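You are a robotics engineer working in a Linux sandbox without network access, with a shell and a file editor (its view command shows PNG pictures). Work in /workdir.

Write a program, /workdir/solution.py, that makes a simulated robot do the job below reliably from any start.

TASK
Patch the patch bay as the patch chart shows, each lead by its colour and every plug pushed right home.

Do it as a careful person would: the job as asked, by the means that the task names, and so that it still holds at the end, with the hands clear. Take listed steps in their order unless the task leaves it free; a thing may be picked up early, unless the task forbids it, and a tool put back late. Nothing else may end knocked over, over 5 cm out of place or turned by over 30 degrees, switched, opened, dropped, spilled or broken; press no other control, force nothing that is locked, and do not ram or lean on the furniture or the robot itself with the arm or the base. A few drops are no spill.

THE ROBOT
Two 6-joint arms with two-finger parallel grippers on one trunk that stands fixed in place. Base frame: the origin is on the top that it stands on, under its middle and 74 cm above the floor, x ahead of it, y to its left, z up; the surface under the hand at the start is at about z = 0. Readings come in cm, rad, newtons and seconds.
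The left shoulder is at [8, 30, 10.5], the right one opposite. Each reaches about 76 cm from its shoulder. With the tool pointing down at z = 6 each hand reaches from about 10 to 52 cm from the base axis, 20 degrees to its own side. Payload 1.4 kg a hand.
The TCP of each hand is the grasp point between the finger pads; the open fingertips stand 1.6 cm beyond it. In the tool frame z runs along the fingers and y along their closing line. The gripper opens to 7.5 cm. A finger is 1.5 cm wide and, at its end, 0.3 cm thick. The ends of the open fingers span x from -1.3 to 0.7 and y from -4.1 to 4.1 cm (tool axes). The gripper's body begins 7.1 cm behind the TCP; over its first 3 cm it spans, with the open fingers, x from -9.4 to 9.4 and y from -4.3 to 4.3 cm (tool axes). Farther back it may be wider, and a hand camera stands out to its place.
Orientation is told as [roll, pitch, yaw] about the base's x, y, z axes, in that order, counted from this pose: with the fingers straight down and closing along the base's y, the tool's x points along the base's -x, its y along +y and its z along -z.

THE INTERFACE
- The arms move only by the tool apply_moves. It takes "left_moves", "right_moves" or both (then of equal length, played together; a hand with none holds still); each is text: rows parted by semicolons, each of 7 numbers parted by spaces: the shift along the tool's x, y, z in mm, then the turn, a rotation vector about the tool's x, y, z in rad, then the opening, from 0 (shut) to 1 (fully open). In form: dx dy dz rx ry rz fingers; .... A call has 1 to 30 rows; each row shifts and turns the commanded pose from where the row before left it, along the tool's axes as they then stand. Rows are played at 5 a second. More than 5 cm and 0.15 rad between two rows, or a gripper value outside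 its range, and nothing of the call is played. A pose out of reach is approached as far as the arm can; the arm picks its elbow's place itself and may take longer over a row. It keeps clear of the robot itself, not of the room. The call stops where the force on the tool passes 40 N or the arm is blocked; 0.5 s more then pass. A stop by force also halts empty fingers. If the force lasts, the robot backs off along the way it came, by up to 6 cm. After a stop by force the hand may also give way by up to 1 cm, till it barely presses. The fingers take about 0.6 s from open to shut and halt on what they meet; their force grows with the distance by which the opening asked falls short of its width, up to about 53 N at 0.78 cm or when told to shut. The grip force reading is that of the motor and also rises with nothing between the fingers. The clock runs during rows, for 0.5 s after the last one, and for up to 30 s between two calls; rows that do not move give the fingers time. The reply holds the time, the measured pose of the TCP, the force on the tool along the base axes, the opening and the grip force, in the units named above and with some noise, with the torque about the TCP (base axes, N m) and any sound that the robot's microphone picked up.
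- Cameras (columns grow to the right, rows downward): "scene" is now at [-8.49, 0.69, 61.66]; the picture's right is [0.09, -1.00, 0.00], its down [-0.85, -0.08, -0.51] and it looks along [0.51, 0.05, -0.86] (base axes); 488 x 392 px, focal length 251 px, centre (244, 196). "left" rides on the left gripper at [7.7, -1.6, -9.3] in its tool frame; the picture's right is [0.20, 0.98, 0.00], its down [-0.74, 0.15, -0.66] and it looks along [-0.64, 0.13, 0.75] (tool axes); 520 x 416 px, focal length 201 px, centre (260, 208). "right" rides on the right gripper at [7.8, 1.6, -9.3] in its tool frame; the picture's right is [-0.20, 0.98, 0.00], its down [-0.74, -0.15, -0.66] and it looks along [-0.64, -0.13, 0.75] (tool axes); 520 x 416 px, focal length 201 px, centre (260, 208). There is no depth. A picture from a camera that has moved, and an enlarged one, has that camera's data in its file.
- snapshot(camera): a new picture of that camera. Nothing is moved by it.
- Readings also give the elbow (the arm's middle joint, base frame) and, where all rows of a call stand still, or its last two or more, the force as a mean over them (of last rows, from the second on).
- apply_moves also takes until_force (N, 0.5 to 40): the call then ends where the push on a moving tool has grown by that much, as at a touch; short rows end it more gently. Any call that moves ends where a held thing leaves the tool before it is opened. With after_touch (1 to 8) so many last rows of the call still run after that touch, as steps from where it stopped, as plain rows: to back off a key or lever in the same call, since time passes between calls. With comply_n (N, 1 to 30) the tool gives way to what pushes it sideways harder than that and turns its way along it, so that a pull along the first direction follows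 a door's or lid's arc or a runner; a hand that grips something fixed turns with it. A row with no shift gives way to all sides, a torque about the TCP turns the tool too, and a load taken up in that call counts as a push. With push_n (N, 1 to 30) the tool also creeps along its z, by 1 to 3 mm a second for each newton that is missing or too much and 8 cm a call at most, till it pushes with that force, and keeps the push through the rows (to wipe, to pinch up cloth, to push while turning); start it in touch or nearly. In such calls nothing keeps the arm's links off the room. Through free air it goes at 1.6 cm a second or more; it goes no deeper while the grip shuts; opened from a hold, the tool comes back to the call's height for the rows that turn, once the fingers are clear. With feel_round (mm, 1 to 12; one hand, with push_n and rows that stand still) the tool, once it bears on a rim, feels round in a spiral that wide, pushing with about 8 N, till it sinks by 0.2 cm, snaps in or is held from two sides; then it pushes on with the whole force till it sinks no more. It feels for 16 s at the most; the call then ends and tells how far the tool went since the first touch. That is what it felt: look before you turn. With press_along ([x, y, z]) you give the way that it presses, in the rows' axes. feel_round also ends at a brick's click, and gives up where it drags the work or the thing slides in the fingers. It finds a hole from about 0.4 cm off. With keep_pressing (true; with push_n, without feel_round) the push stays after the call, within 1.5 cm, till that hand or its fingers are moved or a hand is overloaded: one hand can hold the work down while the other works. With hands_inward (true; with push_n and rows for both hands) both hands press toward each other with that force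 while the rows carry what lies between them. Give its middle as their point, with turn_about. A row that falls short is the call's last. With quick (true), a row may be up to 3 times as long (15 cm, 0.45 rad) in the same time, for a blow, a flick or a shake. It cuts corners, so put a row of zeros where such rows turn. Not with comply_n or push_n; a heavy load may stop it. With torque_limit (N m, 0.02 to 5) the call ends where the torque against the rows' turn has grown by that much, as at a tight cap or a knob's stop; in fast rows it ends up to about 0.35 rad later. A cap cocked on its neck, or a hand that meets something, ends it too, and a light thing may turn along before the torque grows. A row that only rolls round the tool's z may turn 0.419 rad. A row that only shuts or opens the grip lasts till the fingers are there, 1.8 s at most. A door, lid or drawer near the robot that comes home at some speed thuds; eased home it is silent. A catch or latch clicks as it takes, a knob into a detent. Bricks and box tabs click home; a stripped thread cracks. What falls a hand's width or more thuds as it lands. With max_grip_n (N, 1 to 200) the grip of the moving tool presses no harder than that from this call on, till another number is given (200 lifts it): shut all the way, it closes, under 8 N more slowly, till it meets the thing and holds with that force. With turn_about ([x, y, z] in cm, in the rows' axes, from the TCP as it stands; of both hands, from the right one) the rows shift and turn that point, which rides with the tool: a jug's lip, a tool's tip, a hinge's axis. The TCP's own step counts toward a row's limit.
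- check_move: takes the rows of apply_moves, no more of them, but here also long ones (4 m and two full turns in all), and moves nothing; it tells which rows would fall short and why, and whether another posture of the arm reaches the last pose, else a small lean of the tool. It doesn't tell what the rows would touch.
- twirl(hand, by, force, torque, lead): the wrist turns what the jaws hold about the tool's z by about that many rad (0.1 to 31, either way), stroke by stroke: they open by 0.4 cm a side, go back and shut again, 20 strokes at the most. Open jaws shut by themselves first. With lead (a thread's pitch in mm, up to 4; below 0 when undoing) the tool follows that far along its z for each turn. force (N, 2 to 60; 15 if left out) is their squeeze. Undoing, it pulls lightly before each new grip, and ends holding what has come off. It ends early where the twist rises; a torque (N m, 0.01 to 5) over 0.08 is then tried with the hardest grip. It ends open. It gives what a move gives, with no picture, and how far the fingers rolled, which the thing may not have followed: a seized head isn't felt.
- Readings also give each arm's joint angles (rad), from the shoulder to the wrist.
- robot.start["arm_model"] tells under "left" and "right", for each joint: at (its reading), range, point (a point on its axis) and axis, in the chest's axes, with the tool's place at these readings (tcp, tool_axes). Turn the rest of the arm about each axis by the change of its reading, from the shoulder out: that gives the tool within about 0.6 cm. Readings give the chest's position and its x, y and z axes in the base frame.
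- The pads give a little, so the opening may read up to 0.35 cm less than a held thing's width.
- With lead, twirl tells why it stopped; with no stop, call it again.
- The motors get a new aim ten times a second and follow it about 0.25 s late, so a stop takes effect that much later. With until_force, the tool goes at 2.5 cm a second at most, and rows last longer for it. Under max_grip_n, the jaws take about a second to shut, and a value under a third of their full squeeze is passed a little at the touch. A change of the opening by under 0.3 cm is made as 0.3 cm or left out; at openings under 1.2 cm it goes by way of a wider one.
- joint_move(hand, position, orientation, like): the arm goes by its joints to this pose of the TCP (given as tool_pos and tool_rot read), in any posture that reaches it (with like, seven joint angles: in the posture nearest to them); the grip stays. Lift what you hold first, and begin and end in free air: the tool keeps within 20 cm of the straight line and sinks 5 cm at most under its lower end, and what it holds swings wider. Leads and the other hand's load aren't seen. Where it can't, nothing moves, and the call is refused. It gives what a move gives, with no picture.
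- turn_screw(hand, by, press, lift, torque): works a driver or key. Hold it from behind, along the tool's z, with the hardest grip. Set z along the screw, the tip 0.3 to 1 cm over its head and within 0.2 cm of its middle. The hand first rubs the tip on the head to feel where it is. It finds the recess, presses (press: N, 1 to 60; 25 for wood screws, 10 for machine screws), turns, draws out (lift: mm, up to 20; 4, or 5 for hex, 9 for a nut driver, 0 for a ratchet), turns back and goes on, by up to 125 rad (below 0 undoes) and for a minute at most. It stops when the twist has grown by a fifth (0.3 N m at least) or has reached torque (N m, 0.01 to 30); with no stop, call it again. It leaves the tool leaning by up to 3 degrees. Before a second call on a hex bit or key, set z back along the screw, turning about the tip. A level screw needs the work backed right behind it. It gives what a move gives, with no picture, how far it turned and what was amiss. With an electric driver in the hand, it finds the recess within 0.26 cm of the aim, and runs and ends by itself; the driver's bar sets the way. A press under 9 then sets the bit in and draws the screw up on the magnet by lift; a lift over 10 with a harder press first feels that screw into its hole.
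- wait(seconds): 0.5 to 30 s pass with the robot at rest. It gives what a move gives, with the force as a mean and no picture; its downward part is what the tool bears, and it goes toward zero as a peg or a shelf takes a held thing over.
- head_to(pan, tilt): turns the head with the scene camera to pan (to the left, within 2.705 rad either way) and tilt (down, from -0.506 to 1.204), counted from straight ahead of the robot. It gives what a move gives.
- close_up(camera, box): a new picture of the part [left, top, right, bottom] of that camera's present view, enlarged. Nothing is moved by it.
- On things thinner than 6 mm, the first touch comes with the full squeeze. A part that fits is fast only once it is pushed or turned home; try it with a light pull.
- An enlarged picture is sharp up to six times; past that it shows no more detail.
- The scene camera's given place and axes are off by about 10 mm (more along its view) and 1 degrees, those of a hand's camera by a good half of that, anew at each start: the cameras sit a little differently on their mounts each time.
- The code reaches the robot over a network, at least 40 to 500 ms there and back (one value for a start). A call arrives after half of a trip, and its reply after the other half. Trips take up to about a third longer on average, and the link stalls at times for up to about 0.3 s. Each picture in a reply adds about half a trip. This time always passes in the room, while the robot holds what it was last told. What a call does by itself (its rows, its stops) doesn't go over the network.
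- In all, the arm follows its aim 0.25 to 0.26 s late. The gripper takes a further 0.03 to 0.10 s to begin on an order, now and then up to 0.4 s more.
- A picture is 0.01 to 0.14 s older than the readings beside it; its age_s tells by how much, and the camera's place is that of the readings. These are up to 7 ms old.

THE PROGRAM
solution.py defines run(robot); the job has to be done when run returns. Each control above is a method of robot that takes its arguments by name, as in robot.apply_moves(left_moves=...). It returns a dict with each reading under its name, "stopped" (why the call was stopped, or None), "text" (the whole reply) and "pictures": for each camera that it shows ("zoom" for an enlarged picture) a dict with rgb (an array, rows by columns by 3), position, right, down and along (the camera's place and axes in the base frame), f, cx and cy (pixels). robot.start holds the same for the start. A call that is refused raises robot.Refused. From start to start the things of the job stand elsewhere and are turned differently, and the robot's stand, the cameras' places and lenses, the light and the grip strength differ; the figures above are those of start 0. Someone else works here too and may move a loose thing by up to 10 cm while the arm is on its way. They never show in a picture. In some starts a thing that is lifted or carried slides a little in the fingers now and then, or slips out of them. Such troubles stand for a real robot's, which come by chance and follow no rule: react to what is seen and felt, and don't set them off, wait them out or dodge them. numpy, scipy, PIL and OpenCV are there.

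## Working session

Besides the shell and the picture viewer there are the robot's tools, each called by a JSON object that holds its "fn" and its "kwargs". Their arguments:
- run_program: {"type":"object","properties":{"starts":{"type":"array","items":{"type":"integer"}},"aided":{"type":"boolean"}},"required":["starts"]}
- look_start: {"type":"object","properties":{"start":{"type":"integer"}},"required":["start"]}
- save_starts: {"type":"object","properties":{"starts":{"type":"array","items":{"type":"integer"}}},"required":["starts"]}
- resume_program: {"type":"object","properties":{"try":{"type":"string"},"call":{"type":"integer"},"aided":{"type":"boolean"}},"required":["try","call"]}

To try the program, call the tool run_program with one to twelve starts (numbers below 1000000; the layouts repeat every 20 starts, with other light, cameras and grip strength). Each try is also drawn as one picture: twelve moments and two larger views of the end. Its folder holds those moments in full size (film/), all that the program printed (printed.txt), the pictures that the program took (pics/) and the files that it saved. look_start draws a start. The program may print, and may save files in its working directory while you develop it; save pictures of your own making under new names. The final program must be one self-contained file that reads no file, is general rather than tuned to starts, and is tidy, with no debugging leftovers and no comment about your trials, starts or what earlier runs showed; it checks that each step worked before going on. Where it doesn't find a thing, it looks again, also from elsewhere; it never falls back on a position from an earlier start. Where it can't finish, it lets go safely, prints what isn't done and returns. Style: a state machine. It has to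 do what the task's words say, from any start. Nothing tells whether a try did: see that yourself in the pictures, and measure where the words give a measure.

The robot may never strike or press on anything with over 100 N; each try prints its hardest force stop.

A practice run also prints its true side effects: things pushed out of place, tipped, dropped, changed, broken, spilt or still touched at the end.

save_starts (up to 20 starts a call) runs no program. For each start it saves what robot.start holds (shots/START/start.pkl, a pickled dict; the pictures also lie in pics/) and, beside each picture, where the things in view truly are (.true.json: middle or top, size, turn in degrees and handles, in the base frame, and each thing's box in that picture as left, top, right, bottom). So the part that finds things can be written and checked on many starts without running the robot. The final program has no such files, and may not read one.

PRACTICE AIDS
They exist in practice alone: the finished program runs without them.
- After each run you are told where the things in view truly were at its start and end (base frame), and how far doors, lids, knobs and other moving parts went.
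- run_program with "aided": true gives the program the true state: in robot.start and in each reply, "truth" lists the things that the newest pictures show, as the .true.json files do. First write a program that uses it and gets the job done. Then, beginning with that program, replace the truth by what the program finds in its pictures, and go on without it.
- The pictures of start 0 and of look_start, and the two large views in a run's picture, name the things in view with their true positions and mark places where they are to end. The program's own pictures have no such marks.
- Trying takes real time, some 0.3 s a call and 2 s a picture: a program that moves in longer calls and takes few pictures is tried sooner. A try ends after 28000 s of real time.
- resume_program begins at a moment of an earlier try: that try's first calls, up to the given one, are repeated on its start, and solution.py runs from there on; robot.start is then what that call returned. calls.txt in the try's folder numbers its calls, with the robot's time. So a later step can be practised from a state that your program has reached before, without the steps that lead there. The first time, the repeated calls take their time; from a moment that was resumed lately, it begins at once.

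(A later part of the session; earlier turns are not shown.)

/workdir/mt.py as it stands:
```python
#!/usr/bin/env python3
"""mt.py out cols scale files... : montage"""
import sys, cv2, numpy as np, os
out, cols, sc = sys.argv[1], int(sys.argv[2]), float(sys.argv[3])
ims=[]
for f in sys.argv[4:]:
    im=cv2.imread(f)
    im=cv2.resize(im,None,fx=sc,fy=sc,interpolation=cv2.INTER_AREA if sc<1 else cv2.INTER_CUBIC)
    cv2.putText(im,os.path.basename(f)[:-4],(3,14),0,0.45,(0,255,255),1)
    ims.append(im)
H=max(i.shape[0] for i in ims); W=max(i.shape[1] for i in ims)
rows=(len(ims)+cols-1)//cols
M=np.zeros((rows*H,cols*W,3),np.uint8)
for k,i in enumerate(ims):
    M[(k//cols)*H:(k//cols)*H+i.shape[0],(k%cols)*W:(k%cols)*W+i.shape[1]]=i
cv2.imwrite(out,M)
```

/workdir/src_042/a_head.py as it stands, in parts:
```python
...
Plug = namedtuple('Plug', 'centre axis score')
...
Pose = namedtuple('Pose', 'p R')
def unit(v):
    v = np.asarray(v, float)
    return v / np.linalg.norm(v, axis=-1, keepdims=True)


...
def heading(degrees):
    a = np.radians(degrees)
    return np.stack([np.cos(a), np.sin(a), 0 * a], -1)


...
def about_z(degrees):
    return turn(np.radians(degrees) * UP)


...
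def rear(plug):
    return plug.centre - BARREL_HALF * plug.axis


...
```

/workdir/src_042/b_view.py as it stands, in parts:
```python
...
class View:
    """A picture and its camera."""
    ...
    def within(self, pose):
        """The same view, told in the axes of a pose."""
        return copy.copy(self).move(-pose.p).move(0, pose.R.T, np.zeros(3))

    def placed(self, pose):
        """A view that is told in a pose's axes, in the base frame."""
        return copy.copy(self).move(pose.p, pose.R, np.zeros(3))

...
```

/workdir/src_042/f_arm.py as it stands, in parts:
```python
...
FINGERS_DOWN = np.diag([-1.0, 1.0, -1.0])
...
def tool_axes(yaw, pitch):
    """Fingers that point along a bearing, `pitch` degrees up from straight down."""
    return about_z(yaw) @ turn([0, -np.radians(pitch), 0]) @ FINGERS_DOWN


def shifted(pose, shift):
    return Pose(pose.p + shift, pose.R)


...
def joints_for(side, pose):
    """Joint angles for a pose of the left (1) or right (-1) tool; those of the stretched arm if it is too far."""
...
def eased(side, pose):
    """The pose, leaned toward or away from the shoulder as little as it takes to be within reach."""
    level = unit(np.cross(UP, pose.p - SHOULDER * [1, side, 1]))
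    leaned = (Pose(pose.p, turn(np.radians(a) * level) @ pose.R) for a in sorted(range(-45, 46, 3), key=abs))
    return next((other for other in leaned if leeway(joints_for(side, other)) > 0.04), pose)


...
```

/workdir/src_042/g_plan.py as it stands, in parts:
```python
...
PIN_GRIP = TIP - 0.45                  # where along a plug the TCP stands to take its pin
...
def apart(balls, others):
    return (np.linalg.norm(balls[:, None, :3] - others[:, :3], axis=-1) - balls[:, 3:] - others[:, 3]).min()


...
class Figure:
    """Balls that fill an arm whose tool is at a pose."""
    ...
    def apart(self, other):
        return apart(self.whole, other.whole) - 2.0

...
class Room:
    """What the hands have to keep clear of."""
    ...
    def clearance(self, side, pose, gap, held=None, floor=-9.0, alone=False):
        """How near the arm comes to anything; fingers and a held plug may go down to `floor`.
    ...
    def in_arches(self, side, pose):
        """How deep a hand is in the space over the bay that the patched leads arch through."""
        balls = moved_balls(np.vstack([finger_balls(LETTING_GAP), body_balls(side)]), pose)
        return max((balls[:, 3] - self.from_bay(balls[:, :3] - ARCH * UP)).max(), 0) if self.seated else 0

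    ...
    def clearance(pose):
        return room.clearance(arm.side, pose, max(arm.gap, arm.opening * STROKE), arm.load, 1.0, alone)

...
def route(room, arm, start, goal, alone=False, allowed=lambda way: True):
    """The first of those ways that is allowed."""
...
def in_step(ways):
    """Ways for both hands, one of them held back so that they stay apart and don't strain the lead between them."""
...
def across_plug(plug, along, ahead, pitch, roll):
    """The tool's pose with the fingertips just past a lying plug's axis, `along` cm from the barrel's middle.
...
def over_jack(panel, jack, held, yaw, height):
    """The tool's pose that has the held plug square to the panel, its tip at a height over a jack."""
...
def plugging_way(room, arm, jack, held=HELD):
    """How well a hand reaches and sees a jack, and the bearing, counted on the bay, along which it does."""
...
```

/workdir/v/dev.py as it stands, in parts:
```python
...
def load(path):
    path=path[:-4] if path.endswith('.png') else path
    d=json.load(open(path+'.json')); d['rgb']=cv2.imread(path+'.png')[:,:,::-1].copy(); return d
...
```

```bash
cd /workdir && python sm.py 042 | cut -c1-330; grep -n "force on the tool\|thud\|left the tool" runs/042*/log.txt | cut -c1-330
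```

```text
## 042_start120
 t15 #6 blue FR(0.39) SH
 t69 #11 blue OF TA DR
 t146 #20 blue AI01#25 EN.... PR 14:2.01 18s:3.00 OK 3.02 OF TA AI10#40 EN.... PR 14:1.90 18:2.72 20:2.98 REG PR 14:2.74 18:2.99 20:2.79 PU !!#53 PULL the blue plug doesn't come out REV PR 14:2.33 18:2.36 20:2.36 PU !!#63 PULL the blue plug doesn't go home AI10#67 EN............ PR 14:1.98 18:2.11 20:2.12 REG PR 14s:3.03 OK 3.01
 t436 #92 red OF TA DR
 t509 #100 red AI12#105 EN.... PR 14:2.00 18s:3.00 OK 3.02 OF TA AI00#120 EN....... PR 14:2.04 18s:2.99 OK 2.99
 t664 #140 green OF TA DR
 t739 #149 green AI11#154 EN.... PR 14:1.98 18s:3.02 OK 3.00 OF TA AI04#169 EN....... PR 14:2.02 18s:3.04 OK 3.03
 t874 #184 yellow OF TA DR
 t948 #192 yellow AI02#197 EN.... PR 14:2.03 18s:2.95 OK 2.97 OF TA AI14#212 EN...... PR 14:1.98 18s:3.00 OK 2.99
 t1079 #225 white OF TA DR
 t1155 #234 white AI05#239 EN.... PR 14:1.99 18:2.77 20:2.81 REG PR 14s:3.02 OK 3.02 OF TA AI13#259 EN....... PR 14:1.85 18:2.15 20:2.65 REG PR 14s:3.04 OK 3.08
 seated 10
## 042_start121
 t19 #7 yellow FR(0.32) SH
 t65 #12 yellow OF TA DR
 t136 #20 yellow AI02#25 EN..... PR 14:2.04 18s:3.01 OK 3.01 OF TA AI14#41 EN.... PR 14:2.03 18s:3.01 OK 3.02
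 t254 #52 red OF TA DR
 t327 #62 red AI12#67 EN.... PR 14:1.96 18s:2.99 OK 3.00 OF TA AI00#82 EN..... PR 14:1.99 18s:3.00 OK 3.02
 t446 #94 blue OF TA DR
 t520 #104 blue AI01#109 EN.... PR 14:1.94 18s:2.97 OK 2.97 OF TA AI10#125 EN.... PR 14:1.97 18s:3.01 OK 2.99
 t646 #136 green OF TA DR
 t715 #144 green AI !!#145 AIM a move was cut short: stopped in row 13 (left hand): the force on the tool passed its li AI11#149 EN...... PR 14:2.02 18:2.98 20:2.99 REG PR 14s:3.02 OK 3.01 OF TA AI04#172 EN.......... PR 14:2.06 18s:3.06 OK 3.01
 t879 #190 white OF TA DR
 t947 #198 white AI05#203 EN.... PR 14:2.03 18s:3.11 OK 3.00 OF TA AI13#218 EN.............. PR 14:1.88 18s:3.07 OK 3.12
 seated 10
## 042_start122
 t15 #6 red FR(0.67) SH
 t68 #11 yellow FR(0.48) SH
 t116 #16 yellow OF TA DR
 t193 #25 yellow AI02#30 EN.... PR 14:1.96 18s:3.01 OK 3.01 OF TA AI14#46 EN.... PR 14:2.04 18s:3.05 OK 3.04
 t324 #57 red OF TA DR
 t401 #66 red AI12#73 EN.... PR 14:2.07 18s:3.00 OK 3.04 OF TA AI00#88 EN.... PR 14:1.99 18s:2.99 OK 2.97
 t538 #99 green OF TA DR
 t615 #108 green AI11#113 EN.... PR 14:2.00 18s:3.01 OK 3.01 OF TA AI04#128 EN.... PR 14:1.98 18:2.70 20:2.83 REG PR 14:2.72 18:2.69 20:2.71 PU !!#141 PULL the green plug doesn't go home AI04#145 EN....... PR 14:2.00 18:2.64 20:2.63 REG PR 14:2.67 18:2.69 20:2.82 PU !!#161 PULL the green plug doesn't go home AI04#165 EN..... PR 
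 t921 #183 blue OF TA DR
 t1002 #192 blue AI01#199 EN.... PR 14:2.02 18s:2.97 OK 2.96 OF TA <gap 1.87> <stalled> AI10#223 EN.... PR 14:2.03 18s:3.00 OK 3.00
 t1184 #234 white OF TA DR
 t1263 #242 white !!#241 APPROACH the white plug lies where the left hand cannot take it DR
 t1298 #244 white !!#245 APPROACH the white plug isn't where it was seen DR
 t1348 #248 white !!#249 APPROACH the white plug isn't where it was seen DR
 t1394 #252 white !!#251 APPROACH the white plug lies where the left hand cannot take it DR
 t1425 #254 white !!#253 APPROACH something holds the left hand back
 t1466 #257 white OF TA DR
 t1544 #266 white !!#266 PICK the white plug lies where the right hand cannot take it DR
 t1594 #269 white AI13#274 EN.... PR 14:2.02 18s:3.11 OK 3.12 OF TA AI05#289 EN....... PR 14:2.18 18s:3.31 OK 3.39
 seated 10
## 042_start123
 t13 #6 red FR(0.48) SH
 t55 #11 yellow FR(0.38) SH
 t95 #16 red OF TA DR
 t163 #25 red AI12#30 EN..... PR 14:2.00 18s:2.99 OK 3.01 OF TA AI00#47 EN.... PR 14:2.05 18s:3.01 OK 2.94
 t276 #58 yellow OF TA DR
 t347 #67 yellow AI02#72 EN.... PR 14:2.00 18s:3.02 OK 3.02 OF TA AI14#87 EN.... PR 14:2.01 18s:3.02 OK 3.02
 t451 #98 white OF TA DR
 t521 #108 white AI05#113 EN..... PR 14:1.98 18s:3.08 OK 3.04 OF TA AI13#129 EN....... PR 14:1.96 18s:3.04 OK 3.02
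 t637 #143 green OF TA DR
 t699 #152 green !!#151 APPROACH the green plug lies where the right hand cannot take it DR
 t727 #154 green AI11#159 EN.... PR 14:2.00 18s:3.00 OK 2.98 OF TA AI04#175 EN.... PR 14:1.99 18s:3.03 OK 2.88
 t831 #186 blue OF TA DR
 t893 #195 blue AI01#200 EN....... PR 14:1.95 18s:3.01 OK 2.98 OF TA AI10#218 EN............ PR 14:3.11 18s:3.50 OK 3.10
 seated 10
runs/042_start120/log.txt:868:  mv 861.8 l [36.89 -6.04  8.2 ] lag [-3.99  4.27 -7.06] F [ 3 -4  2] gap 1.26 heard: snap stops so far: 1, the hardest at 40 N stopped in row 3 (left hand): the force on the tool passed its limit at 40 N (the readings are from after the stop); the commanded pose is now the measured one
runs/042_start121/log.txt:238:  mv 242.6 l [34.36 -9.05  8.03] lag [-3.64  4.52 -7.25] F [-2  2  0] gap 1.27 heard: snap stops so far: 1, the hardest at 40 N stopped in row 3 (left hand): the force on the tool passed its limit at 40 N (the readings are from after the stop); the commanded pose is now the measured one
runs/042_start121/log.txt:742:  mv 737.3 r [ 23.46 -15.68  15.3 ] lag [-0.35 -1.65 -0.3 ] F [ 0  0 -1] gap 0.50 stops so far: 2, the hardest at 40 N stopped in row 13 (left hand): the force on the tool passed its limit at 40 N (the readings are from after the stop); the commanded pose is now the measured one
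runs/042_start121/log.txt:743:  mv 737.3 l [25.09 11.67 13.91] lag [ 3.71 -6.02  4.2 ] F [0 0 0] gap 1.24 stops so far: 2, the hardest at 40 N stopped in row 13 (left hand): the force on the tool passed its limit at 40 N (the readings are from after the stop); the commanded pose is now the measured one
runs/042_start121/log.txt:744:SETBACK AIM a move was cut short: stopped in row 13 (left hand): the force on the tool passed its limit at 40 N (the readings are from after the stop); the commanded pose is now the measured one
runs/042_start122/log.txt:1339:  mv 1485.8 r [11.45 -5.21  2.27] lag [-0.16 -0.17 -1.52] F [1 1 0] gap 0.88 stops so far: 1, the hardest at 40 N stopped in row 1 (right hand): the force on the tool passed its limit at 40 N (the readings are from after the stop); the commanded pose is now the measured one
```

View /workdir/runs/042_start121/film.png

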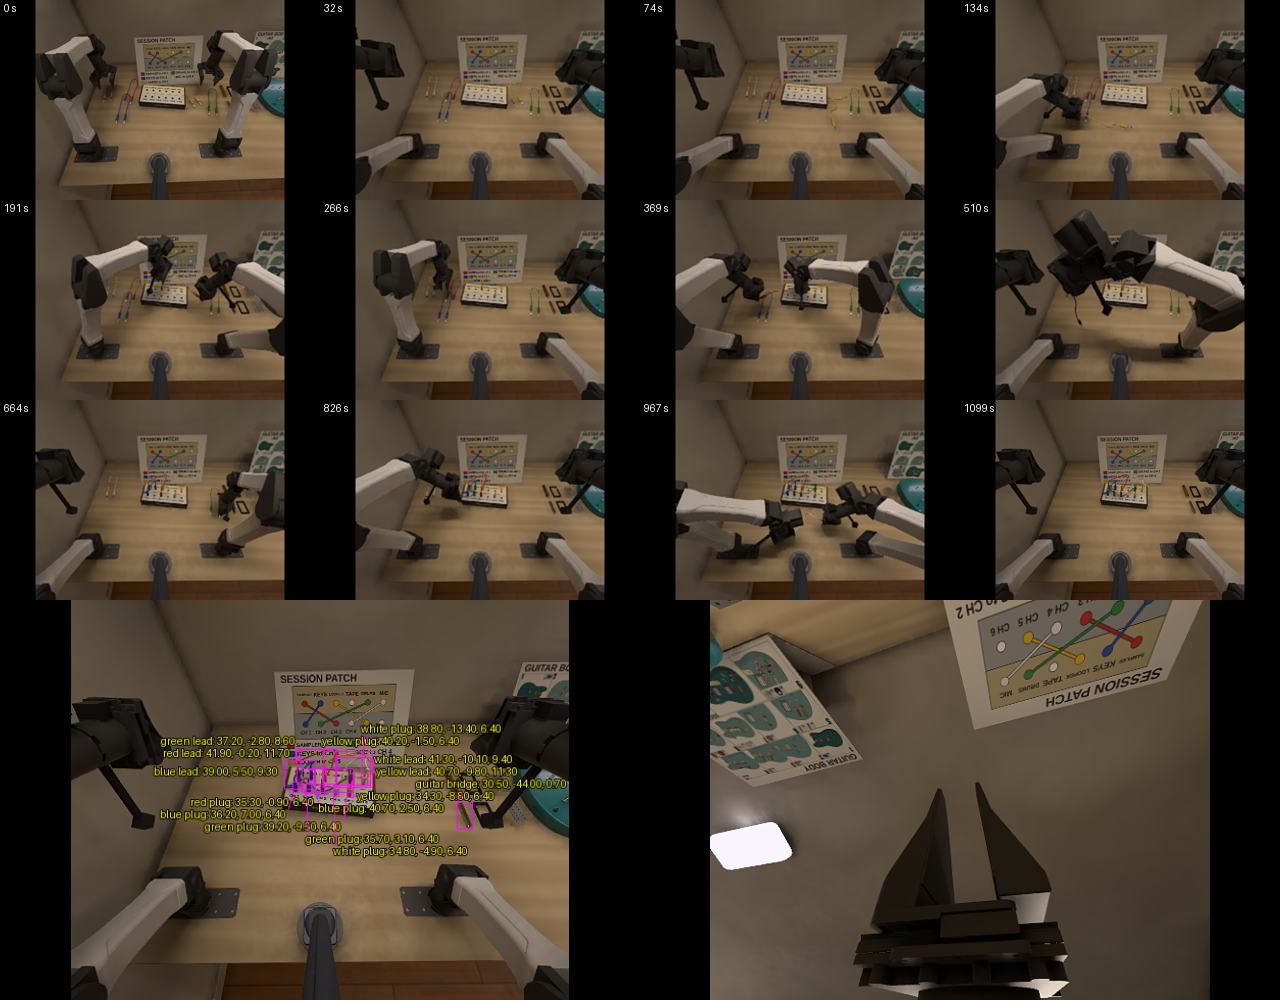

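```bash
cd /workdir && sed -n 722,756p runs/042_start121/log.txt | cut -c1-260; echo; grep -n "white" runs/042_start122/log.txt | grep "=====" | cut -c1-100; sed -n 1195,1345p runs/042_start122/log.txt | cut -c1-230
```

```text
  pic 142 survey
  pic 143 survey
loose ((g (17.60 11.50 0.70) -90 0.90) (w (41.10 30.30 0.70) -173 0.71) (w (41.10 34.60 0.70) 7 0.69))
drawn [-2.39  5.46  0.  ] 0 [12.54 -2.39  0.  ]
===== APPROACH green (1 0) 715.00
grasp True -2.40 right [17.61  7.21  1.6 ] [ 0.    0.1  -0.99] 2.20 bias [0. 0. 0.]
  mv 725.7 r [17.59 10.05  8.94] lag [-0.25  0.01 -0.29] F [ 0 -5 -1] gap 3.50 stops so far: 1, the hardest at 40 N
  pic 144 hover
hover (((0.30 1.00 -0.00) -90 0.90))
===== PICK green (1 0) 725.70
grasp True -2.40 right [17.61  7.21  1.6 ] [ 0.    0.1  -0.99] 2.20 bias [ 0.29  0.96 -0.  ]
  mv 727.7 r [17.7   8.08  4.16] lag [ 0.29 -0.19  0.16] F [0 5 0] gap 3.50 stops so far: 1, the hardest at 40 N
lying (0.89 0.90 0.85 0.89 0.88 0.89 0.90 0.89 0.89 0.67 0.77 0.67) ([18.   11.83  1.19] [-0.02 -1.   -0.04])
  pic 145 lying
grasp True -2.40 right [17.52  7.19  1.53] [ 0.    0.14 -0.99] 2.20 bias [0.39 0.37 0.  ]
  mv 731.0 r [17.71  7.6   2.11] lag [ 0.13 -0.28 -1.6 ] F [0 3 7] gap 2.20 stops so far: 1, the hardest at 40 N
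  mv 732.4 r [17.64  7.68  2.11] lag [ 0.2  -0.36 -1.6 ] F [0 3 7] gap 0.50 stops so far: 1, the hardest at 40 N
  mv 733.7 r [17.66  7.58  4.71] lag [0.06 0.17 0.83] F [ 0  0 -3] gap 0.50 stops so far: 1, the hardest at 40 N
===== AIM green (1 0) 733.70
wait [ 23.11 -17.33  15.  ] [ 0.21  0.37 -0.91]
  mv 737.3 r [ 23.46 -15.68  15.3 ] lag [-0.35 -1.65 -0.3 ] F [ 0  0 -1] gap 0.50 stops so far: 2, the hardest at 40 N stopped in row 13 (left hand): the force on the tool passed its limit at 40 N (the readings are from after the stop); the commanded pose is n
  mv 737.3 l [25.09 11.67 13.91] lag [ 3.71 -6.02  4.2 ] F [0 0 0] gap 1.24 stops so far: 2, the hardest at 40 N stopped in row 13 (left hand): the force on the tool passed its limit at 40 N (the readings are from after the stop); the commanded pose is now the
SETBACK AIM a move was cut short: stopped in row 13 (left hand): the force on the tool passed its limit at 40 N (the readings are from after the stop); the commanded pose is now the measured one
===== RECOVER green (1 1) 737.30
  mv 738.2 r [ 23.47 -15.7   15.29] lag [-0.01  0.02  0.01] F [0 0 1] gap 0.50 stops so far: 2, the hardest at 40 N
  mv 739.1 l [25.09 11.73 13.88] lag [ 0.   -0.01  0.02] F [1 0 0] gap 1.24 stops so far: 2, the hardest at 40 N
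===== AIM green (1 1) 739.10
wait [ 23.11 -17.33  15.  ] [ 0.21  0.37 -0.91]
  mv 741.8 r [ 23.07 -17.39  14.75] lag [0.04 0.06 0.25] F [ 1  1 -1] gap 0.50 stops so far: 2, the hardest at 40 N
  mv 741.8 l [28.39  6.67 17.59] lag [ 0.41 -1.02  0.51] F [-3  2 -3] gap 1.24 stops so far: 2, the hardest at 40 N
follow 0.86 stayed
  pic 146 held
held [0.15 0.01 0.4 ] [25.66  0.32] tip [2.14 0.03 4.54] 0.95 (71 84 94 89 71 60 51 46)
search 3 10.80 16.80 9.10 [ 0.81 -0.53  0.35] [-0.54 -0.95  0.53]
  pic 147 panel

1162:===== APPROACH white (1 0) 1183.80
1167:===== PICK white (1 0) 1195.70
1176:===== OFFER white (1 0) 1206.20
1180:===== TAKE white (1 0) 1216.10
1200:===== DRAW white (1 0) 1242.10
1212:===== APPROACH white (1 0) 1262.80
1214:===== RECOVER white (1 0) 1262.80
1217:===== DRAW white (1 0) 1272.60
1231:===== APPROACH white (1 0) 1297.60
1239:===== RECOVER white (1 0) 1311.10
1245:===== DRAW white (1 0) 1323.30
1259:===== APPROACH white (1 0) 1348.30
1267:===== RECOVER white (1 0) 1360.90
1273:===== DRAW white (1 0) 1373.20
1285:===== APPROACH white (1 0) 1394.10
1287:===== RECOVER white (1 0) 1394.10
1290:===== DRAW white (1 0) 1403.90
1302:===== APPROACH white (1 0) 1425.00
1307:===== RECOVER white (1 0) 1438.70
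1320:===== SURVEY white (1 0) 1465.80
1327:===== APPROACH white (1 0) 1465.80
1332:===== PICK white (1 0) 1478.60
1344:===== OFFER white (1 0) 1492.00
1347:===== TAKE white (1 0) 1498.80
1371:===== DRAW white (1 0) 1525.60
1382:===== APPROACH white (1 0) 1543.80
1388:===== PICK white (1 0) 1557.60
1390:===== RECOVER white (1 0) 1557.60
1398:===== DRAW white (1 0) 1575.00
1409:===== APPROACH white (1 0) 1594.20
1415:===== PICK white (1 0) 1608.10
1424:===== AIM white (1 0) 1617.80
1439:===== ENTER white (1 3) 1626.90
1458:===== PRESS white (1 3) 1637.00
1469:===== RELEASE white (1 3) 1646.00
1477:===== OFFER white (1 3) 1653.90
1481:===== TAKE white (1 3) 1662.90
1501:===== AIM white (1 3) 1685.50
1512:===== ENTER white (0 5) 1694.80
1567:===== PRESS white (0 5) 1735.90
1578:===== RELEASE white (0 5) 1745.40
1586:===== SURVEY white (0 5) 1753.10
  mv 1235.2 l [17.18 -7.59 12.62] lag [ 0.2   0.34 -0.25] F [ 1 -4 -1] gap 2.50
  mv 1242.1 l [25.8  30.11 32.03] lag [ 0.07 -0.12 -0.01] F [ 1 -1  2] gap 2.50
follow 0.43 0.62 0.68 [ 0.05 -0.02 -0.04] MOVED
  pic 239 held
held [0.07 0.   0.68] [24.76 -0.68] tip [ 2.   -0.05  4.85] 0.52 (55 62 68 68 60 49 41 41)
===== DRAW white (1 0) 1242.10
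draw [13.86 -3.13 33.6 ] 70 [ 28.   -27.35   7.74] 90 [ 0.    0.71 -0.71] likely [ 19.   -11.41   0.7 ] False
  mv 1247.1 r [ 17.4  -10.53  20.8 ] lag [-0.11 -0.09  0.15] F [ 0 -1 -4] gap 1.27
  mv 1249.8 r [15.02 -5.54 29.14] lag [0.   0.03 0.17] F [ 2 -2 -4] gap 1.27
  mv 1251.6 r [13.88 -2.98 33.3 ] lag [-0.01  0.02  0.19] F [ 1 -2 -4] gap 1.27
  mv 1254.7 r [13.85 -3.16 33.47] lag [0.01 0.03 0.13] F [1 0 0] gap 1.27
  mv 1261.5 r [ 27.6 -26.3   7.7] lag [-0.01 -0.04  0.1 ] F [-3  2 -1] gap 1.27
  mv 1262.8 r [ 28.07 -27.39   7.69] lag [0.1  0.03 0.1 ] F [-3  2 -3] gap 1.27
  pic 240 survey
  pic 241 survey
loose ((w (39.70 -54.00 0.70) 105 0.42))
drawn [ 20.75 -42.58   0.  ] -15 [-29.25   3.32   0.  ]
===== APPROACH white (1 0) 1262.80
SETBACK APPROACH the white plug lies where the left hand cannot take it
===== RECOVER white (1 0) 1262.80
  mv 1271.6 l [25.79 30.15 31.97] lag [ 0.01 -0.01 -0.02] F [ 0 -1  2] gap 3.50
  mv 1272.6 r [ 28.16 -27.44   7.73] lag [-0.05  0.03  0.  ] F [1 2 0] gap 1.27
===== DRAW white (1 0) 1272.60
draw [13.86 -3.13 33.6 ] 70 [ 28.   -27.35   7.74] 90 [ 0.    0.71 -0.71] likely [ 19.   -11.41   0.7 ] False
  mv 1276.2 r [ 25.28 -22.21  13.42] lag [-0.19 -0.16  0.2 ] F [ 0 -2 -2] gap 1.27
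  mv 1278.9 r [ 21.98 -17.31  18.75] lag [0.22 0.12 0.38] F [-1 -2 -4] gap 1.27
  mv 1281.5 r [ 19.14 -11.92  23.97] lag [0.26 0.19 0.19] F [ 0 -2 -3] gap 1.27
  mv 1284.2 r [16.   -6.94 29.21] lag [0.27 0.41 0.42] F [ 2 -2 -3] gap 1.27
  mv 1286.4 r [13.98 -3.03 33.43] lag [-0.03  0.36  0.31] F [ 1 -2 -4] gap 1.27
  mv 1289.5 r [13.81 -3.15 33.7 ] lag [ 0.05  0.02 -0.1 ] F [2 1 2] gap 1.27
  mv 1296.3 r [ 27.55 -26.     7.65] lag [ 0.04 -0.34  0.15] F [-2  3 -1] gap 1.27
  mv 1297.6 r [ 28.15 -26.95   7.67] lag [ 0.02 -0.41  0.12] F [-2  2 -2] gap 1.27
  pic 242 survey
  pic 243 survey
loose ()
drawn [0. 0. 0.] 0 [18. -0.  0.]
===== APPROACH white (1 0) 1297.60
grasp True -2.60 left [16.93 -7.82  1.6 ] [ 0.  0. -1.] 2.20 bias [0. 0. 0.]
  mv 1311.1 l [ 18.31 -10.71   8.44] lag [ 0.35 -0.1  -0.62] F [0 1 1] gap 3.50
  pic 244 hover
hover ()
lying () None
  pic 245 lying
SETBACK APPROACH the white plug isn't where it was seen
===== RECOVER white (1 0) 1311.10
  mv 1313.3 l [ 18.1  -10.63   8.38] lag [ 0.21 -0.08  0.06] F [ 3 -6  2] gap 3.50
  mv 1314.7 l [ 18.07 -10.54   8.22] lag [ 0.24 -0.17  0.22] F [ 1 -5  1] gap 2.50
  mv 1316.4 l [17.43 -9.47 12.62] lag [ 0.04 -0.12  0.87] F [ 2 -4  2] gap 2.50
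  mv 1322.2 l [25.66 29.91 32.07] lag [ 0.21  0.08 -0.05] F [-1 -1  3] gap 2.50
  mv 1323.3 r [ 28.27 -26.87   7.82] lag [-0.04 -0.12 -0.07] F [2 0 0] gap 1.27
===== DRAW white (1 0) 1323.30
draw [14.61 -0.34 33.6 ] 70 [ 21.85 -27.32   7.74] 65 [ 0.3   0.64 -0.71] likely [17.34 -9.61  0.7 ] False
  mv 1326.4 r [ 25.31 -21.17  13.6 ] lag [ 0.03 -0.16  0.1 ] F [ 1 -1 -3] gap 1.27
  mv 1329.0 r [ 22.49 -15.61  18.94] lag [ 0.14 -0.03  0.28] F [ 0 -2 -2] gap 1.27
  mv 1331.7 r [19.7  -9.88 24.05] lag [0.2  0.15 0.13] F [ 0 -3 -5] gap 1.27
  mv 1334.3 r [16.77 -4.44 29.3 ] lag [0.14 0.37 0.32] F [ 0 -2 -3] gap 1.27
  mv 1336.6 r [14.7  -0.16 33.47] lag [-0.01  0.3   0.23] F [ 1 -2 -3] gap 1.27
  mv 1339.6 r [14.72 -0.22 33.65] lag [-0.11 -0.12 -0.05] F [0 2 1] gap 1.27
  mv 1346.5 r [ 21.07 -23.15   7.81] lag [-0.47 -0.57 -0.11] F [ 1  1 -1] gap 1.27
  mv 1348.3 r [ 21.91 -26.65   7.78] lag [-0.33 -0.49 -0.09] F [1 1 0] gap 1.27
  pic 246 survey
  pic 247 survey
loose ()
drawn [0. 0. 0.] 0 [18. -0.  0.]
===== APPROACH white (1 0) 1348.30
grasp True -2.80 left [16.27 -5.6   1.6 ] [ 0.  0. -1.] 2.20 bias [0. 0. 0.]
  mv 1360.9 l [17.09 -8.84  8.42] lag [ 0.06 -0.1  -0.56] F [ 0 -7  2] gap 3.50
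  pic 248 hover
hover ()
lying () None
  pic 249 lying
SETBACK APPROACH the white plug isn't where it was seen
===== RECOVER white (1 0) 1360.90
  mv 1363.2 l [17.07 -8.76  8.27] lag [ 0.02 -0.08  0.15] F [ 1 -4  2] gap 3.50
  mv 1364.8 l [17.03 -8.71  8.23] lag [ 0.06 -0.13  0.19] F [ 2 -5  2] gap 2.50
  mv 1366.5 l [16.95 -8.19 13.09] lag [-0.08 -0.06  0.88] F [ 2 -1 -1] gap 2.50
  mv 1372.1 l [25.69 29.97 32.27] lag [ 0.18  0.02 -0.25] F [0 2 2] gap 2.50
  mv 1373.2 r [ 21.81 -26.64   7.75] lag [ 0.04 -0.02 -0.02] F [2 0 1] gap 1.27
===== DRAW white (1 0) 1373.20
draw [12.17 -4.61 33.6 ] 85 [ 32.   -24.35   7.74] 90 [ 0.    0.71 -0.71] likely [ 19.27 -11.27   0.7 ] False
  mv 1376.7 r [ 18.78 -20.66  14.67] lag [ 0.35 -0.17  0.35] F [ 1  0 -2] gap 1.27
  mv 1379.3 r [ 16.47 -14.83  21.52] lag [ 0.25 -0.04  0.03] F [ 0 -2 -3] gap 1.27
  mv 1382.0 r [14.05 -8.98 28.39] lag [ 0.1   0.08 -0.  ] F [ 0 -2 -5] gap 1.27
  mv 1384.2 r [12.12 -4.53 33.58] lag [-0.08  0.42  0.18] F [ 1 -3 -7] gap 1.27
  mv 1387.3 r [11.93 -4.9  33.74] lag [ 0.24  0.29 -0.14] F [ 1 -2 -1] gap 1.27
  mv 1394.1 r [ 31.67 -24.33   7.48] lag [ 0.49 -0.03  0.26] F [-1  2 -2] gap 1.27
  pic 250 survey
  pic 251 survey
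loose ((w (22.70 -0.30 0.70) 112 0.61))
drawn [ 3.44 10.93  0.  ] -22 [ 23.3  -10.16   0.  ]
===== APPROACH white (1 0) 1394.10
SETBACK APPROACH the white plug lies where the left hand cannot take it
===== RECOVER white (1 0) 1394.10
  mv 1402.8 l [25.73 29.96 32.23] lag [-0.02  0.04 -0.02] F [0 0 0] gap 3.50
  mv 1403.9 r [ 31.83 -24.37   7.57] lag [-0.11  0.02 -0.07] F [ 4 -2  1] gap 1.27
===== DRAW white (1 0) 1403.90
draw [10.17 -7.61 33.6 ] 85 [ 30.08 -26.82   7.8 ] 65 [ 0.  0. -1.] likely [20.71 -3.34  0.7 ] True
  mv 1407.5 r [ 25.93 -19.96  14.82] lag [0.04 0.02 0.15] F [-1  0 -3] gap 1.27
  mv 1410.2 r [ 20.04 -15.58  21.81] lag [ 0.05 -0.    0.09] F [ 0 -1 -3] gap 1.27
  mv 1412.8 r [ 14.15 -11.22  28.75] lag [0.35 0.24 0.27] F [ 2 -1 -2] gap 1.27
  mv 1415.1 r [10.17 -7.5  33.34] lag [0.1  0.33 0.43] F [ 2 -1 -3] gap 1.27
  mv 1418.1 r [10.19 -7.84 33.72] lag [-0.02  0.23 -0.12] F [-1  0 -1] gap 1.27
  mv 1425.0 r [ 29.85 -26.81   7.72] lag [ 0.31 -0.21  0.06] F [-3 -1 -1] gap 1.27
  pic 252 survey
  pic 253 survey
loose ((w (14.30 -5.20 0.70) 142 0.76))
drawn [-6.39 -1.89  0.  ] 30 [26.48 -4.31  0.  ]
===== APPROACH white (1 0) 1425.00
grasp True -0.50 left [11.22 -2.46  1.55] [-0.21 -0.27 -0.94] 2.20 bias [0. 0. 0.]
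  mv 1437.0 l [18.29  3.47  9.41] lag [-2.92 -6.65 -1.38] F [ 8 19 16] gap 3.65
  mv 1438.7 l [18.62  4.61  9.81] lag [-0.33 -1.14 -0.4 ] F [0 1 5] gap 3.52
SETBACK APPROACH something holds the left hand back
===== RECOVER white (1 0) 1438.70
  mv 1439.7 l [18.67  4.95  9.95] lag [-0.05 -0.34 -0.14] F [-2  3  1] gap 3.50
  mv 1441.2 l [18.8   5.    9.95] lag [-0.18 -0.39 -0.14] F [0 0 3] gap 2.51
  mv 1442.8 l [18.83  5.47 14.9 ] lag [-0.12 -0.14  0.64] F [ 0  0 -2] gap 2.50
  mv 1447.5 l [25.77 29.83 32.05] lag [ 0.1   0.16 -0.03] F [-1 -4  0] gap 2.50
  mv 1448.6 r [ 29.94 -26.77   7.78] lag [ 0.02 -0.04  0.  ] F [1 0 0] gap 1.27
  mv 1452.2 r [ 22.33 -13.19   7.07] lag [-0.13 -0.17 -0.43] F [0 0 2] gap 1.27
  mv 1453.8 r [ 21.97 -13.82   4.19] lag [-0.05 -0.08 -0.32] F [0 1 2] gap 1.27
  mv 1455.3 r [ 21.96 -13.82   4.19] lag [-0.04 -0.08 -0.32] F [1 0 2] gap 2.76
  mv 1456.9 r [ 21.99 -13.9    8.3 ] lag [0.04 0.2  0.38] F [ 0  0 -2] gap 2.76
  mv 1458.2 r [ 21.97 -13.86   8.31] lag [0.06 0.16 0.37] F [-1 -2 -3] gap 2.46
  mv 1459.8 r [ 21.81 -12.65  13.26] lag [0.11 0.05 0.47] F [ 1  0 -3] gap 2.46
  mv 1465.8 r [ 25.44 -30.06  32.02] lag [ 0.43  0.07 -0.  ] F [0 2 3] gap 2.46
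===== SURVEY white (1 0) 1465.80
scene bay [31.34 -0.07  5.79] 28.10 12.20
  pic 254 bay
  pic 255 survey
  pic 256 survey
loose ((w (14.00 -6.60 0.70) 142 0.79) (w (14.10 -23.40 0.70) -53 0.74))
catches {}
===== APPROACH white (1 0) 1465.80
grasp True -2.10 right [10.86 -3.84  1.55] [-0.21 -0.27 -0.94] 2.20 bias [0. 0. 0.]
  mv 1478.6 r [15.12 -3.8   8.17] lag [-0.2  -0.07 -0.11] F [-2 -4 -1] gap 3.46
  pic 257 hover
hover (((0.70 -1.70 -0.00) 142 0.75))
===== PICK white (1 0) 1478.60
grasp True -2.10 right [10.86 -3.84  1.55] [-0.21 -0.27 -0.94] 2.20 bias [ 0.65 -1.73 -0.  ]
  mv 1481.1 r [12.16 -4.59  4.12] lag [-0.36 -0.22 -0.11] F [3 4 0] gap 3.46
lying (0.89 0.91 0.90 0.91 0.90 0.90 0.90 0.90 0.90 0.90 0.90 0.81) ([14.62 -7.78  0.93] [-0.81  0.58 -0.01])
  pic 258 lying
grasp True -2.10 right [10.76 -3.94  1.56] [-0.19 -0.28 -0.94] 2.20 bias [ 0.66 -1.18  0.  ]
  mv 1484.7 r [11.42 -5.2   2.37] lag [-0.13 -0.18 -1.62] F [ 2  0 11] gap 2.15
  mv 1485.8 r [11.45 -5.21  2.27] lag [-0.16 -0.17 -1.52] F [1 1 0] gap 0.88 stops so far: 1, the hardest at 40 N stopped in row 1 (right hand): the force on the tool passed its limit at 40 N (the readings are from after the stop)
  mv 1487.3 r [11.21 -5.5   2.46] lag [ 0.24  0.29 -0.19] F [ 1 -1  1] gap 2.17 stops so far: 1, the hardest at 40 N
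  mv 1489.1 r [11.11 -5.35  2.39] lag [-0.26  0.29 -1.64] F [ 2 -3 11] gap 2.16 stops so far: 1, the hardest at 40 N
  mv 1490.6 r [11.17 -5.11  2.1 ] lag [-0.32  0.05 -1.35] F [ 2 -2  8] gap 0.49 stops so far: 1, the hardest at 40 N
  mv 1492.0 r [11.5  -4.78  4.6 ] lag [-0.09 -0.04  0.69] F [ 0  0 -2] gap 0.49 stops so far: 1, the hardest at 40 N
===== OFFER white (1 0) 1492.00
meeting [18. -6. 12.] -73
```

```bash
cd /workdir && rm -f v/a.png && python mt.py v/a.png 3 0.85 runs/042_start122/m24[1357]_*.jpg runs/042_start122/m24[48]_*.jpg runs/042_start122/m25[13]_*.jpg runs/042_start122/m246_*.jpg; ls runs/042_start122/m24* | grep jpg
```

```text
runs/042_start122/m240_survey.jpg
runs/042_start122/m241_survey.jpg
runs/042_start122/m242_survey.jpg
runs/042_start122/m243_survey.jpg
runs/042_start122/m244_hover.jpg
runs/042_start122/m245_lying.jpg
runs/042_start122/m246_survey.jpg
runs/042_start122/m247_survey.jpg
runs/042_start122/m248_hover.jpg
runs/042_start122/m249_lying.jpg
```

View /workdir/v/a.png

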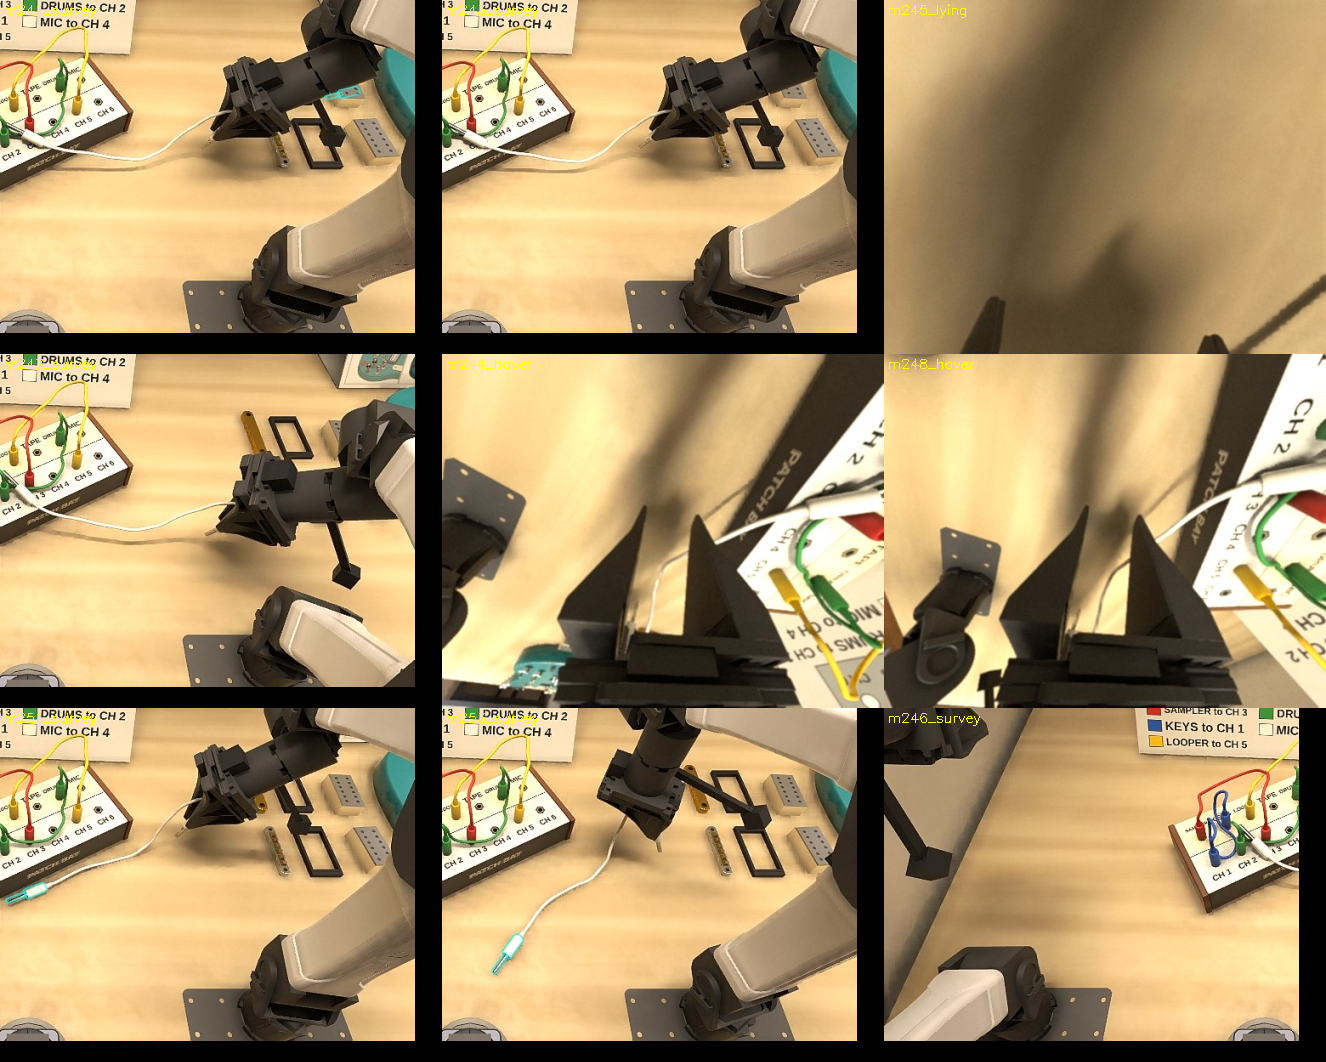

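```bash
cd /workdir && sed -n 700,721p runs/042_start121/log.txt | cut -c1-220; grep -n "edges\|scene bay" runs/042_start121/log.txt | head -20; grep -n " 73[0-9]\.[0-9]" runs/042_start121/calls.txt | cut -c1-1500; ls runs/042_start121 | grep -v "^m[0-9]"; ls runs/042_start121/film; ls v/*.py | tr '\n' ' '
```

```text
  mv 682.6 l [19.31 -5.43 14.81] lag [ 0.25 -0.36  0.27] F [-2  4 -2] gap 3.50 stops so far: 1, the hardest at 40 N
sight (0.80 0.87 0.87 0.87) [ 0.14 -0.06 -0.03] [-0.05 -0.31 -0.95] (51 56 66 76 78 65 57 52 55)
  pic 139 offer
offer [-1.69  0.2   2.  ] [ 0.46 -0.    0.89]
  mv 685.7 l [19.47 -7.73 14.95] lag [ 0.24 -0.11  0.07] F [-1  3 -2] gap 3.50 stops so far: 1, the hardest at 40 N
sight (0.85 0.85 0.84 0.84) [-0.29  0.06 -0.01] [-0.06 -0.31 -0.95] (60 63 73 76 75 65 55 48 42)
  pic 140 offer
offer [ 0.11 -0.05  0.41] [ 0.46 -0.    0.89]
  mv 688.5 l [19.44 -7.75 14.97] lag [ 0.27 -0.08  0.05] F [-2  2  0] gap 1.27 stops so far: 1, the hardest at 40 N
  mv 689.8 r [19.8  -8.9  11.41] lag [ 0.02 -0.02  0.07] F [ 0 -1  2] gap 2.51 stops so far: 1, the hardest at 40 N
  mv 691.6 r [ 19.55 -15.65  12.13] lag [ 0.53 -0.26  0.4 ] F [ 0  2 -1] gap 2.51 stops so far: 1, the hardest at 40 N
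  mv 697.5 r [ 25.48 -30.21  32.33] lag [ 0.39  0.22 -0.31] F [0 0 4] gap 2.51 stops so far: 1, the hardest at 40 N
follow 0.82 stayed
  pic 141 held
held [-0.21  0.11  0.93] [28.15 -0.18] tip [1.96 0.09 4.99] 0.94 (65 70 77 82 76 69 59 50)
===== DRAW green (1 0) 697.50
draw [19.86 -3.62 33.6 ] -70 [20.   24.35  7.74] -90 [ 0.   -0.71 -0.71] likely [20.   6.   0.7] False
  mv 701.7 l [19.69 -5.45 25.53] lag [-0.18  0.25  0.81] F [ 0  1 -3] gap 1.27 stops so far: 1, the hardest at 40 N
  mv 703.8 l [19.63 -3.78 33.4 ] lag [ 0.24 -0.03 -0.02] F [ 0  4 -5] gap 1.27 stops so far: 1, the hardest at 40 N
  mv 706.8 l [19.75 -3.53 33.33] lag [ 0.11 -0.09  0.27] F [ 0  2 -3] gap 1.24 stops so far: 1, the hardest at 40 N
  mv 713.5 l [20.19 21.26  7.69] lag [-0.55  0.11  0.06] F [2 0 1] gap 1.24 stops so far: 1, the hardest at 40 N
  mv 715.0 l [20.02 24.3   7.79] lag [-0.32 -0.08 -0.04] F [1 0 0] gap 1.24 stops so far: 1, the hardest at 40 N
17:scene bay [37.56 -2.95  5.85] -6.60 11.30
18:edges ((42.32 0.02) (-90.00 0.00)) board [57.46 -7.69 13.5 ] [ 0.9   0.04 -0.43]
20:scene bay [37.46 -2.9   5.81] -6.60 23.70
52:scene bay [37.46 -2.9   5.81] -6.60 23.70
253:scene bay [37.46 -2.9   5.81] -6.60 21.70
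462:scene bay [37.45 -2.9   5.82] -6.60 19.40
671:scene bay [37.45 -2.89  5.82] -6.60 17.20
938:scene bay [37.45 -2.89  5.83] -6.50 14.50
1180:scene bay [37.47 -2.89  5.81] -6.60 10.80
444:444 731.0 s apply_moves
445:445 732.4 s apply_moves
446:446 733.7 s apply_moves
447:447 737.3 s apply_moves
448:448 738.2 s apply_moves
449:449 739.1 s apply_moves
calls.txt
film
film.png
log.txt
pics
printed.txt
solution.py
00_0s.png
01_32s.png
02_74s.png
03_134s.png
04_191s.png
05_266s.png
06_369s.png
07_510s.png
08_664s.png
09_826s.png
10_967s.png
11_1099s.png
v/col.py v/dev.py v/e60.py v/e61.py v/fing.py v/hang.py v/id.py v/id2.py v/mock.py v/t1.py v/t10.py v/t11.py v/t12.py v/t13.py v/t14.py v/t15.py v/t16.py v/t17.py v/t18.py v/t19.py v/t2.py v/t20.py v/t21.py v/t22.py v/t23.py v/t24.py v/t25.py v/t26.py v/t27.py v/t28.py v/t29.py v/t3.py v/t30.py v/t31.py v/t32.py v/t33.py v/t34.py v/t35.py v/t36.py v/t37.py v/t38.py v/t39.py v/t4.py v/t40.py v/t41.py v/t42.py v/t43.py v/t44.py v/t45.py v/t46.py v/t47.py v/t48.py v/t49.py v/t5.py v/t50.py v/t51.py v/t52.py v/t53.py v/t54.py v/t6.py v/t60.py v/t7.py v/t8.py v/t9.py 
```

```bash
cd /workdir && cat > v/t61.py <<'EOF'
exec(open('/workdir/v/dev.py').read())
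note=mark=lambda *a,**k:None
class A:
    def __init__(s,side,pose,gap,load): s.side,s.pose,s.gap,s.load,s.opening,s.hand=side,pose,gap,load,0,str(side)
st=pickle.load(open(glob.glob('/workdir/shots/*/start.pkl')[0],'rb'))
ax=np.array([np.sin(np.radians(28)),0,np.cos(np.radians(28))])
L=A(1,Pose(np.array([20.02,24.3,7.79]),tool_axes(-90,45)),1.24,Plug(np.array([-.21,.11,.93]),ax,1))
pl=Plug(np.array([18,11.83,.75]),unit([-0.02,-1,-0.04]),1); g=across_plug(pl,PIN_GRIP,1,6,0)
R=A(-1,Pose(np.array([17.66,7.58,4.71]),g.R),.5,within(pl,g))
p=Pose(np.array(st['left_tool_pos']),Rotation.from_euler('xyz',st['left_tool_rot']).as_matrix()@FINGERS_DOWN)
L.lens=View(st['pictures']['left']).within(p)
room=Room({1:L,-1:R}); room.bay=Pose(np.array([37.45,-2.89,5.8]),about_z(-6.6)); room.edges=[(42.3,.02),(-90,0)]
room.seated={(0,2):'y',(1,4):'y',(1,2):'r',(0,0):'r',(0,1):'b',(1,0):'b'}
yaw=plugging_way(room,L,(1,1),L.load)[1]; print(yaw)
goal=over_jack(room.bay,(1,1),L.load,yaw,7); goal=eased(1,shifted(goal,-7*heading(yaw)@room.bay.R.T)); print(goal.p)
wait=Pose(np.array([23.11,-17.33,15]),tool_axes(60,25))
w=in_step({a:route(room,a,a.pose,p,alone=True) for a,p in((R,wait),(L,goal))})
for k,(r,l) in enumerate(zip(w[R],w[L]),1):
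    fr,fl=Figure(-1,r,.5,R.load),Figure(1,l,1.3,L.load)
    print(k,r.p,l.p,l.R[:,2],'rears %.1f'%np.linalg.norm(rear(placed(R.load,r))-rear(placed(L.load,l))),'apart %.1f'%fr.apart(fl),'clear %.1f'%room.clearance(1,l,1.3,L.load,alone=True),'arch %.1f'%room.in_arches(1,l),joints_for(1,l))
EOF
python v/t61.py
```

```text
Traceback (most recent call last):
  File "/workdir/v/t61.py", line 14, in <module>
    yaw=plugging_way(room,L,(1,1),L.load)[1]; print(yaw)
        ~~~~~~~~~~~~^^^^^^^^^^^^^^^^^^^^^
  File "/workdir/src/g_plan.py", line 481, in plugging_way
    return max((merit(yaw), yaw) for yaw in range(-55, 56, 5))
  File "/workdir/src/g_plan.py", line 481, in <genexpr>
    return max((merit(yaw), yaw) for yaw in range(-55, 56, 5))
                ~~~~~^^^^^
  File "/workdir/src/g_plan.py", line 472, in merit
    pushing = Figure(arm.side, pose_at(arm.side, q + arm.give(q, -PUSHES[-1] * UP)), 1.3)
                                                     ^^^^^^^^
AttributeError: 'A' object has no attribute 'give'
```

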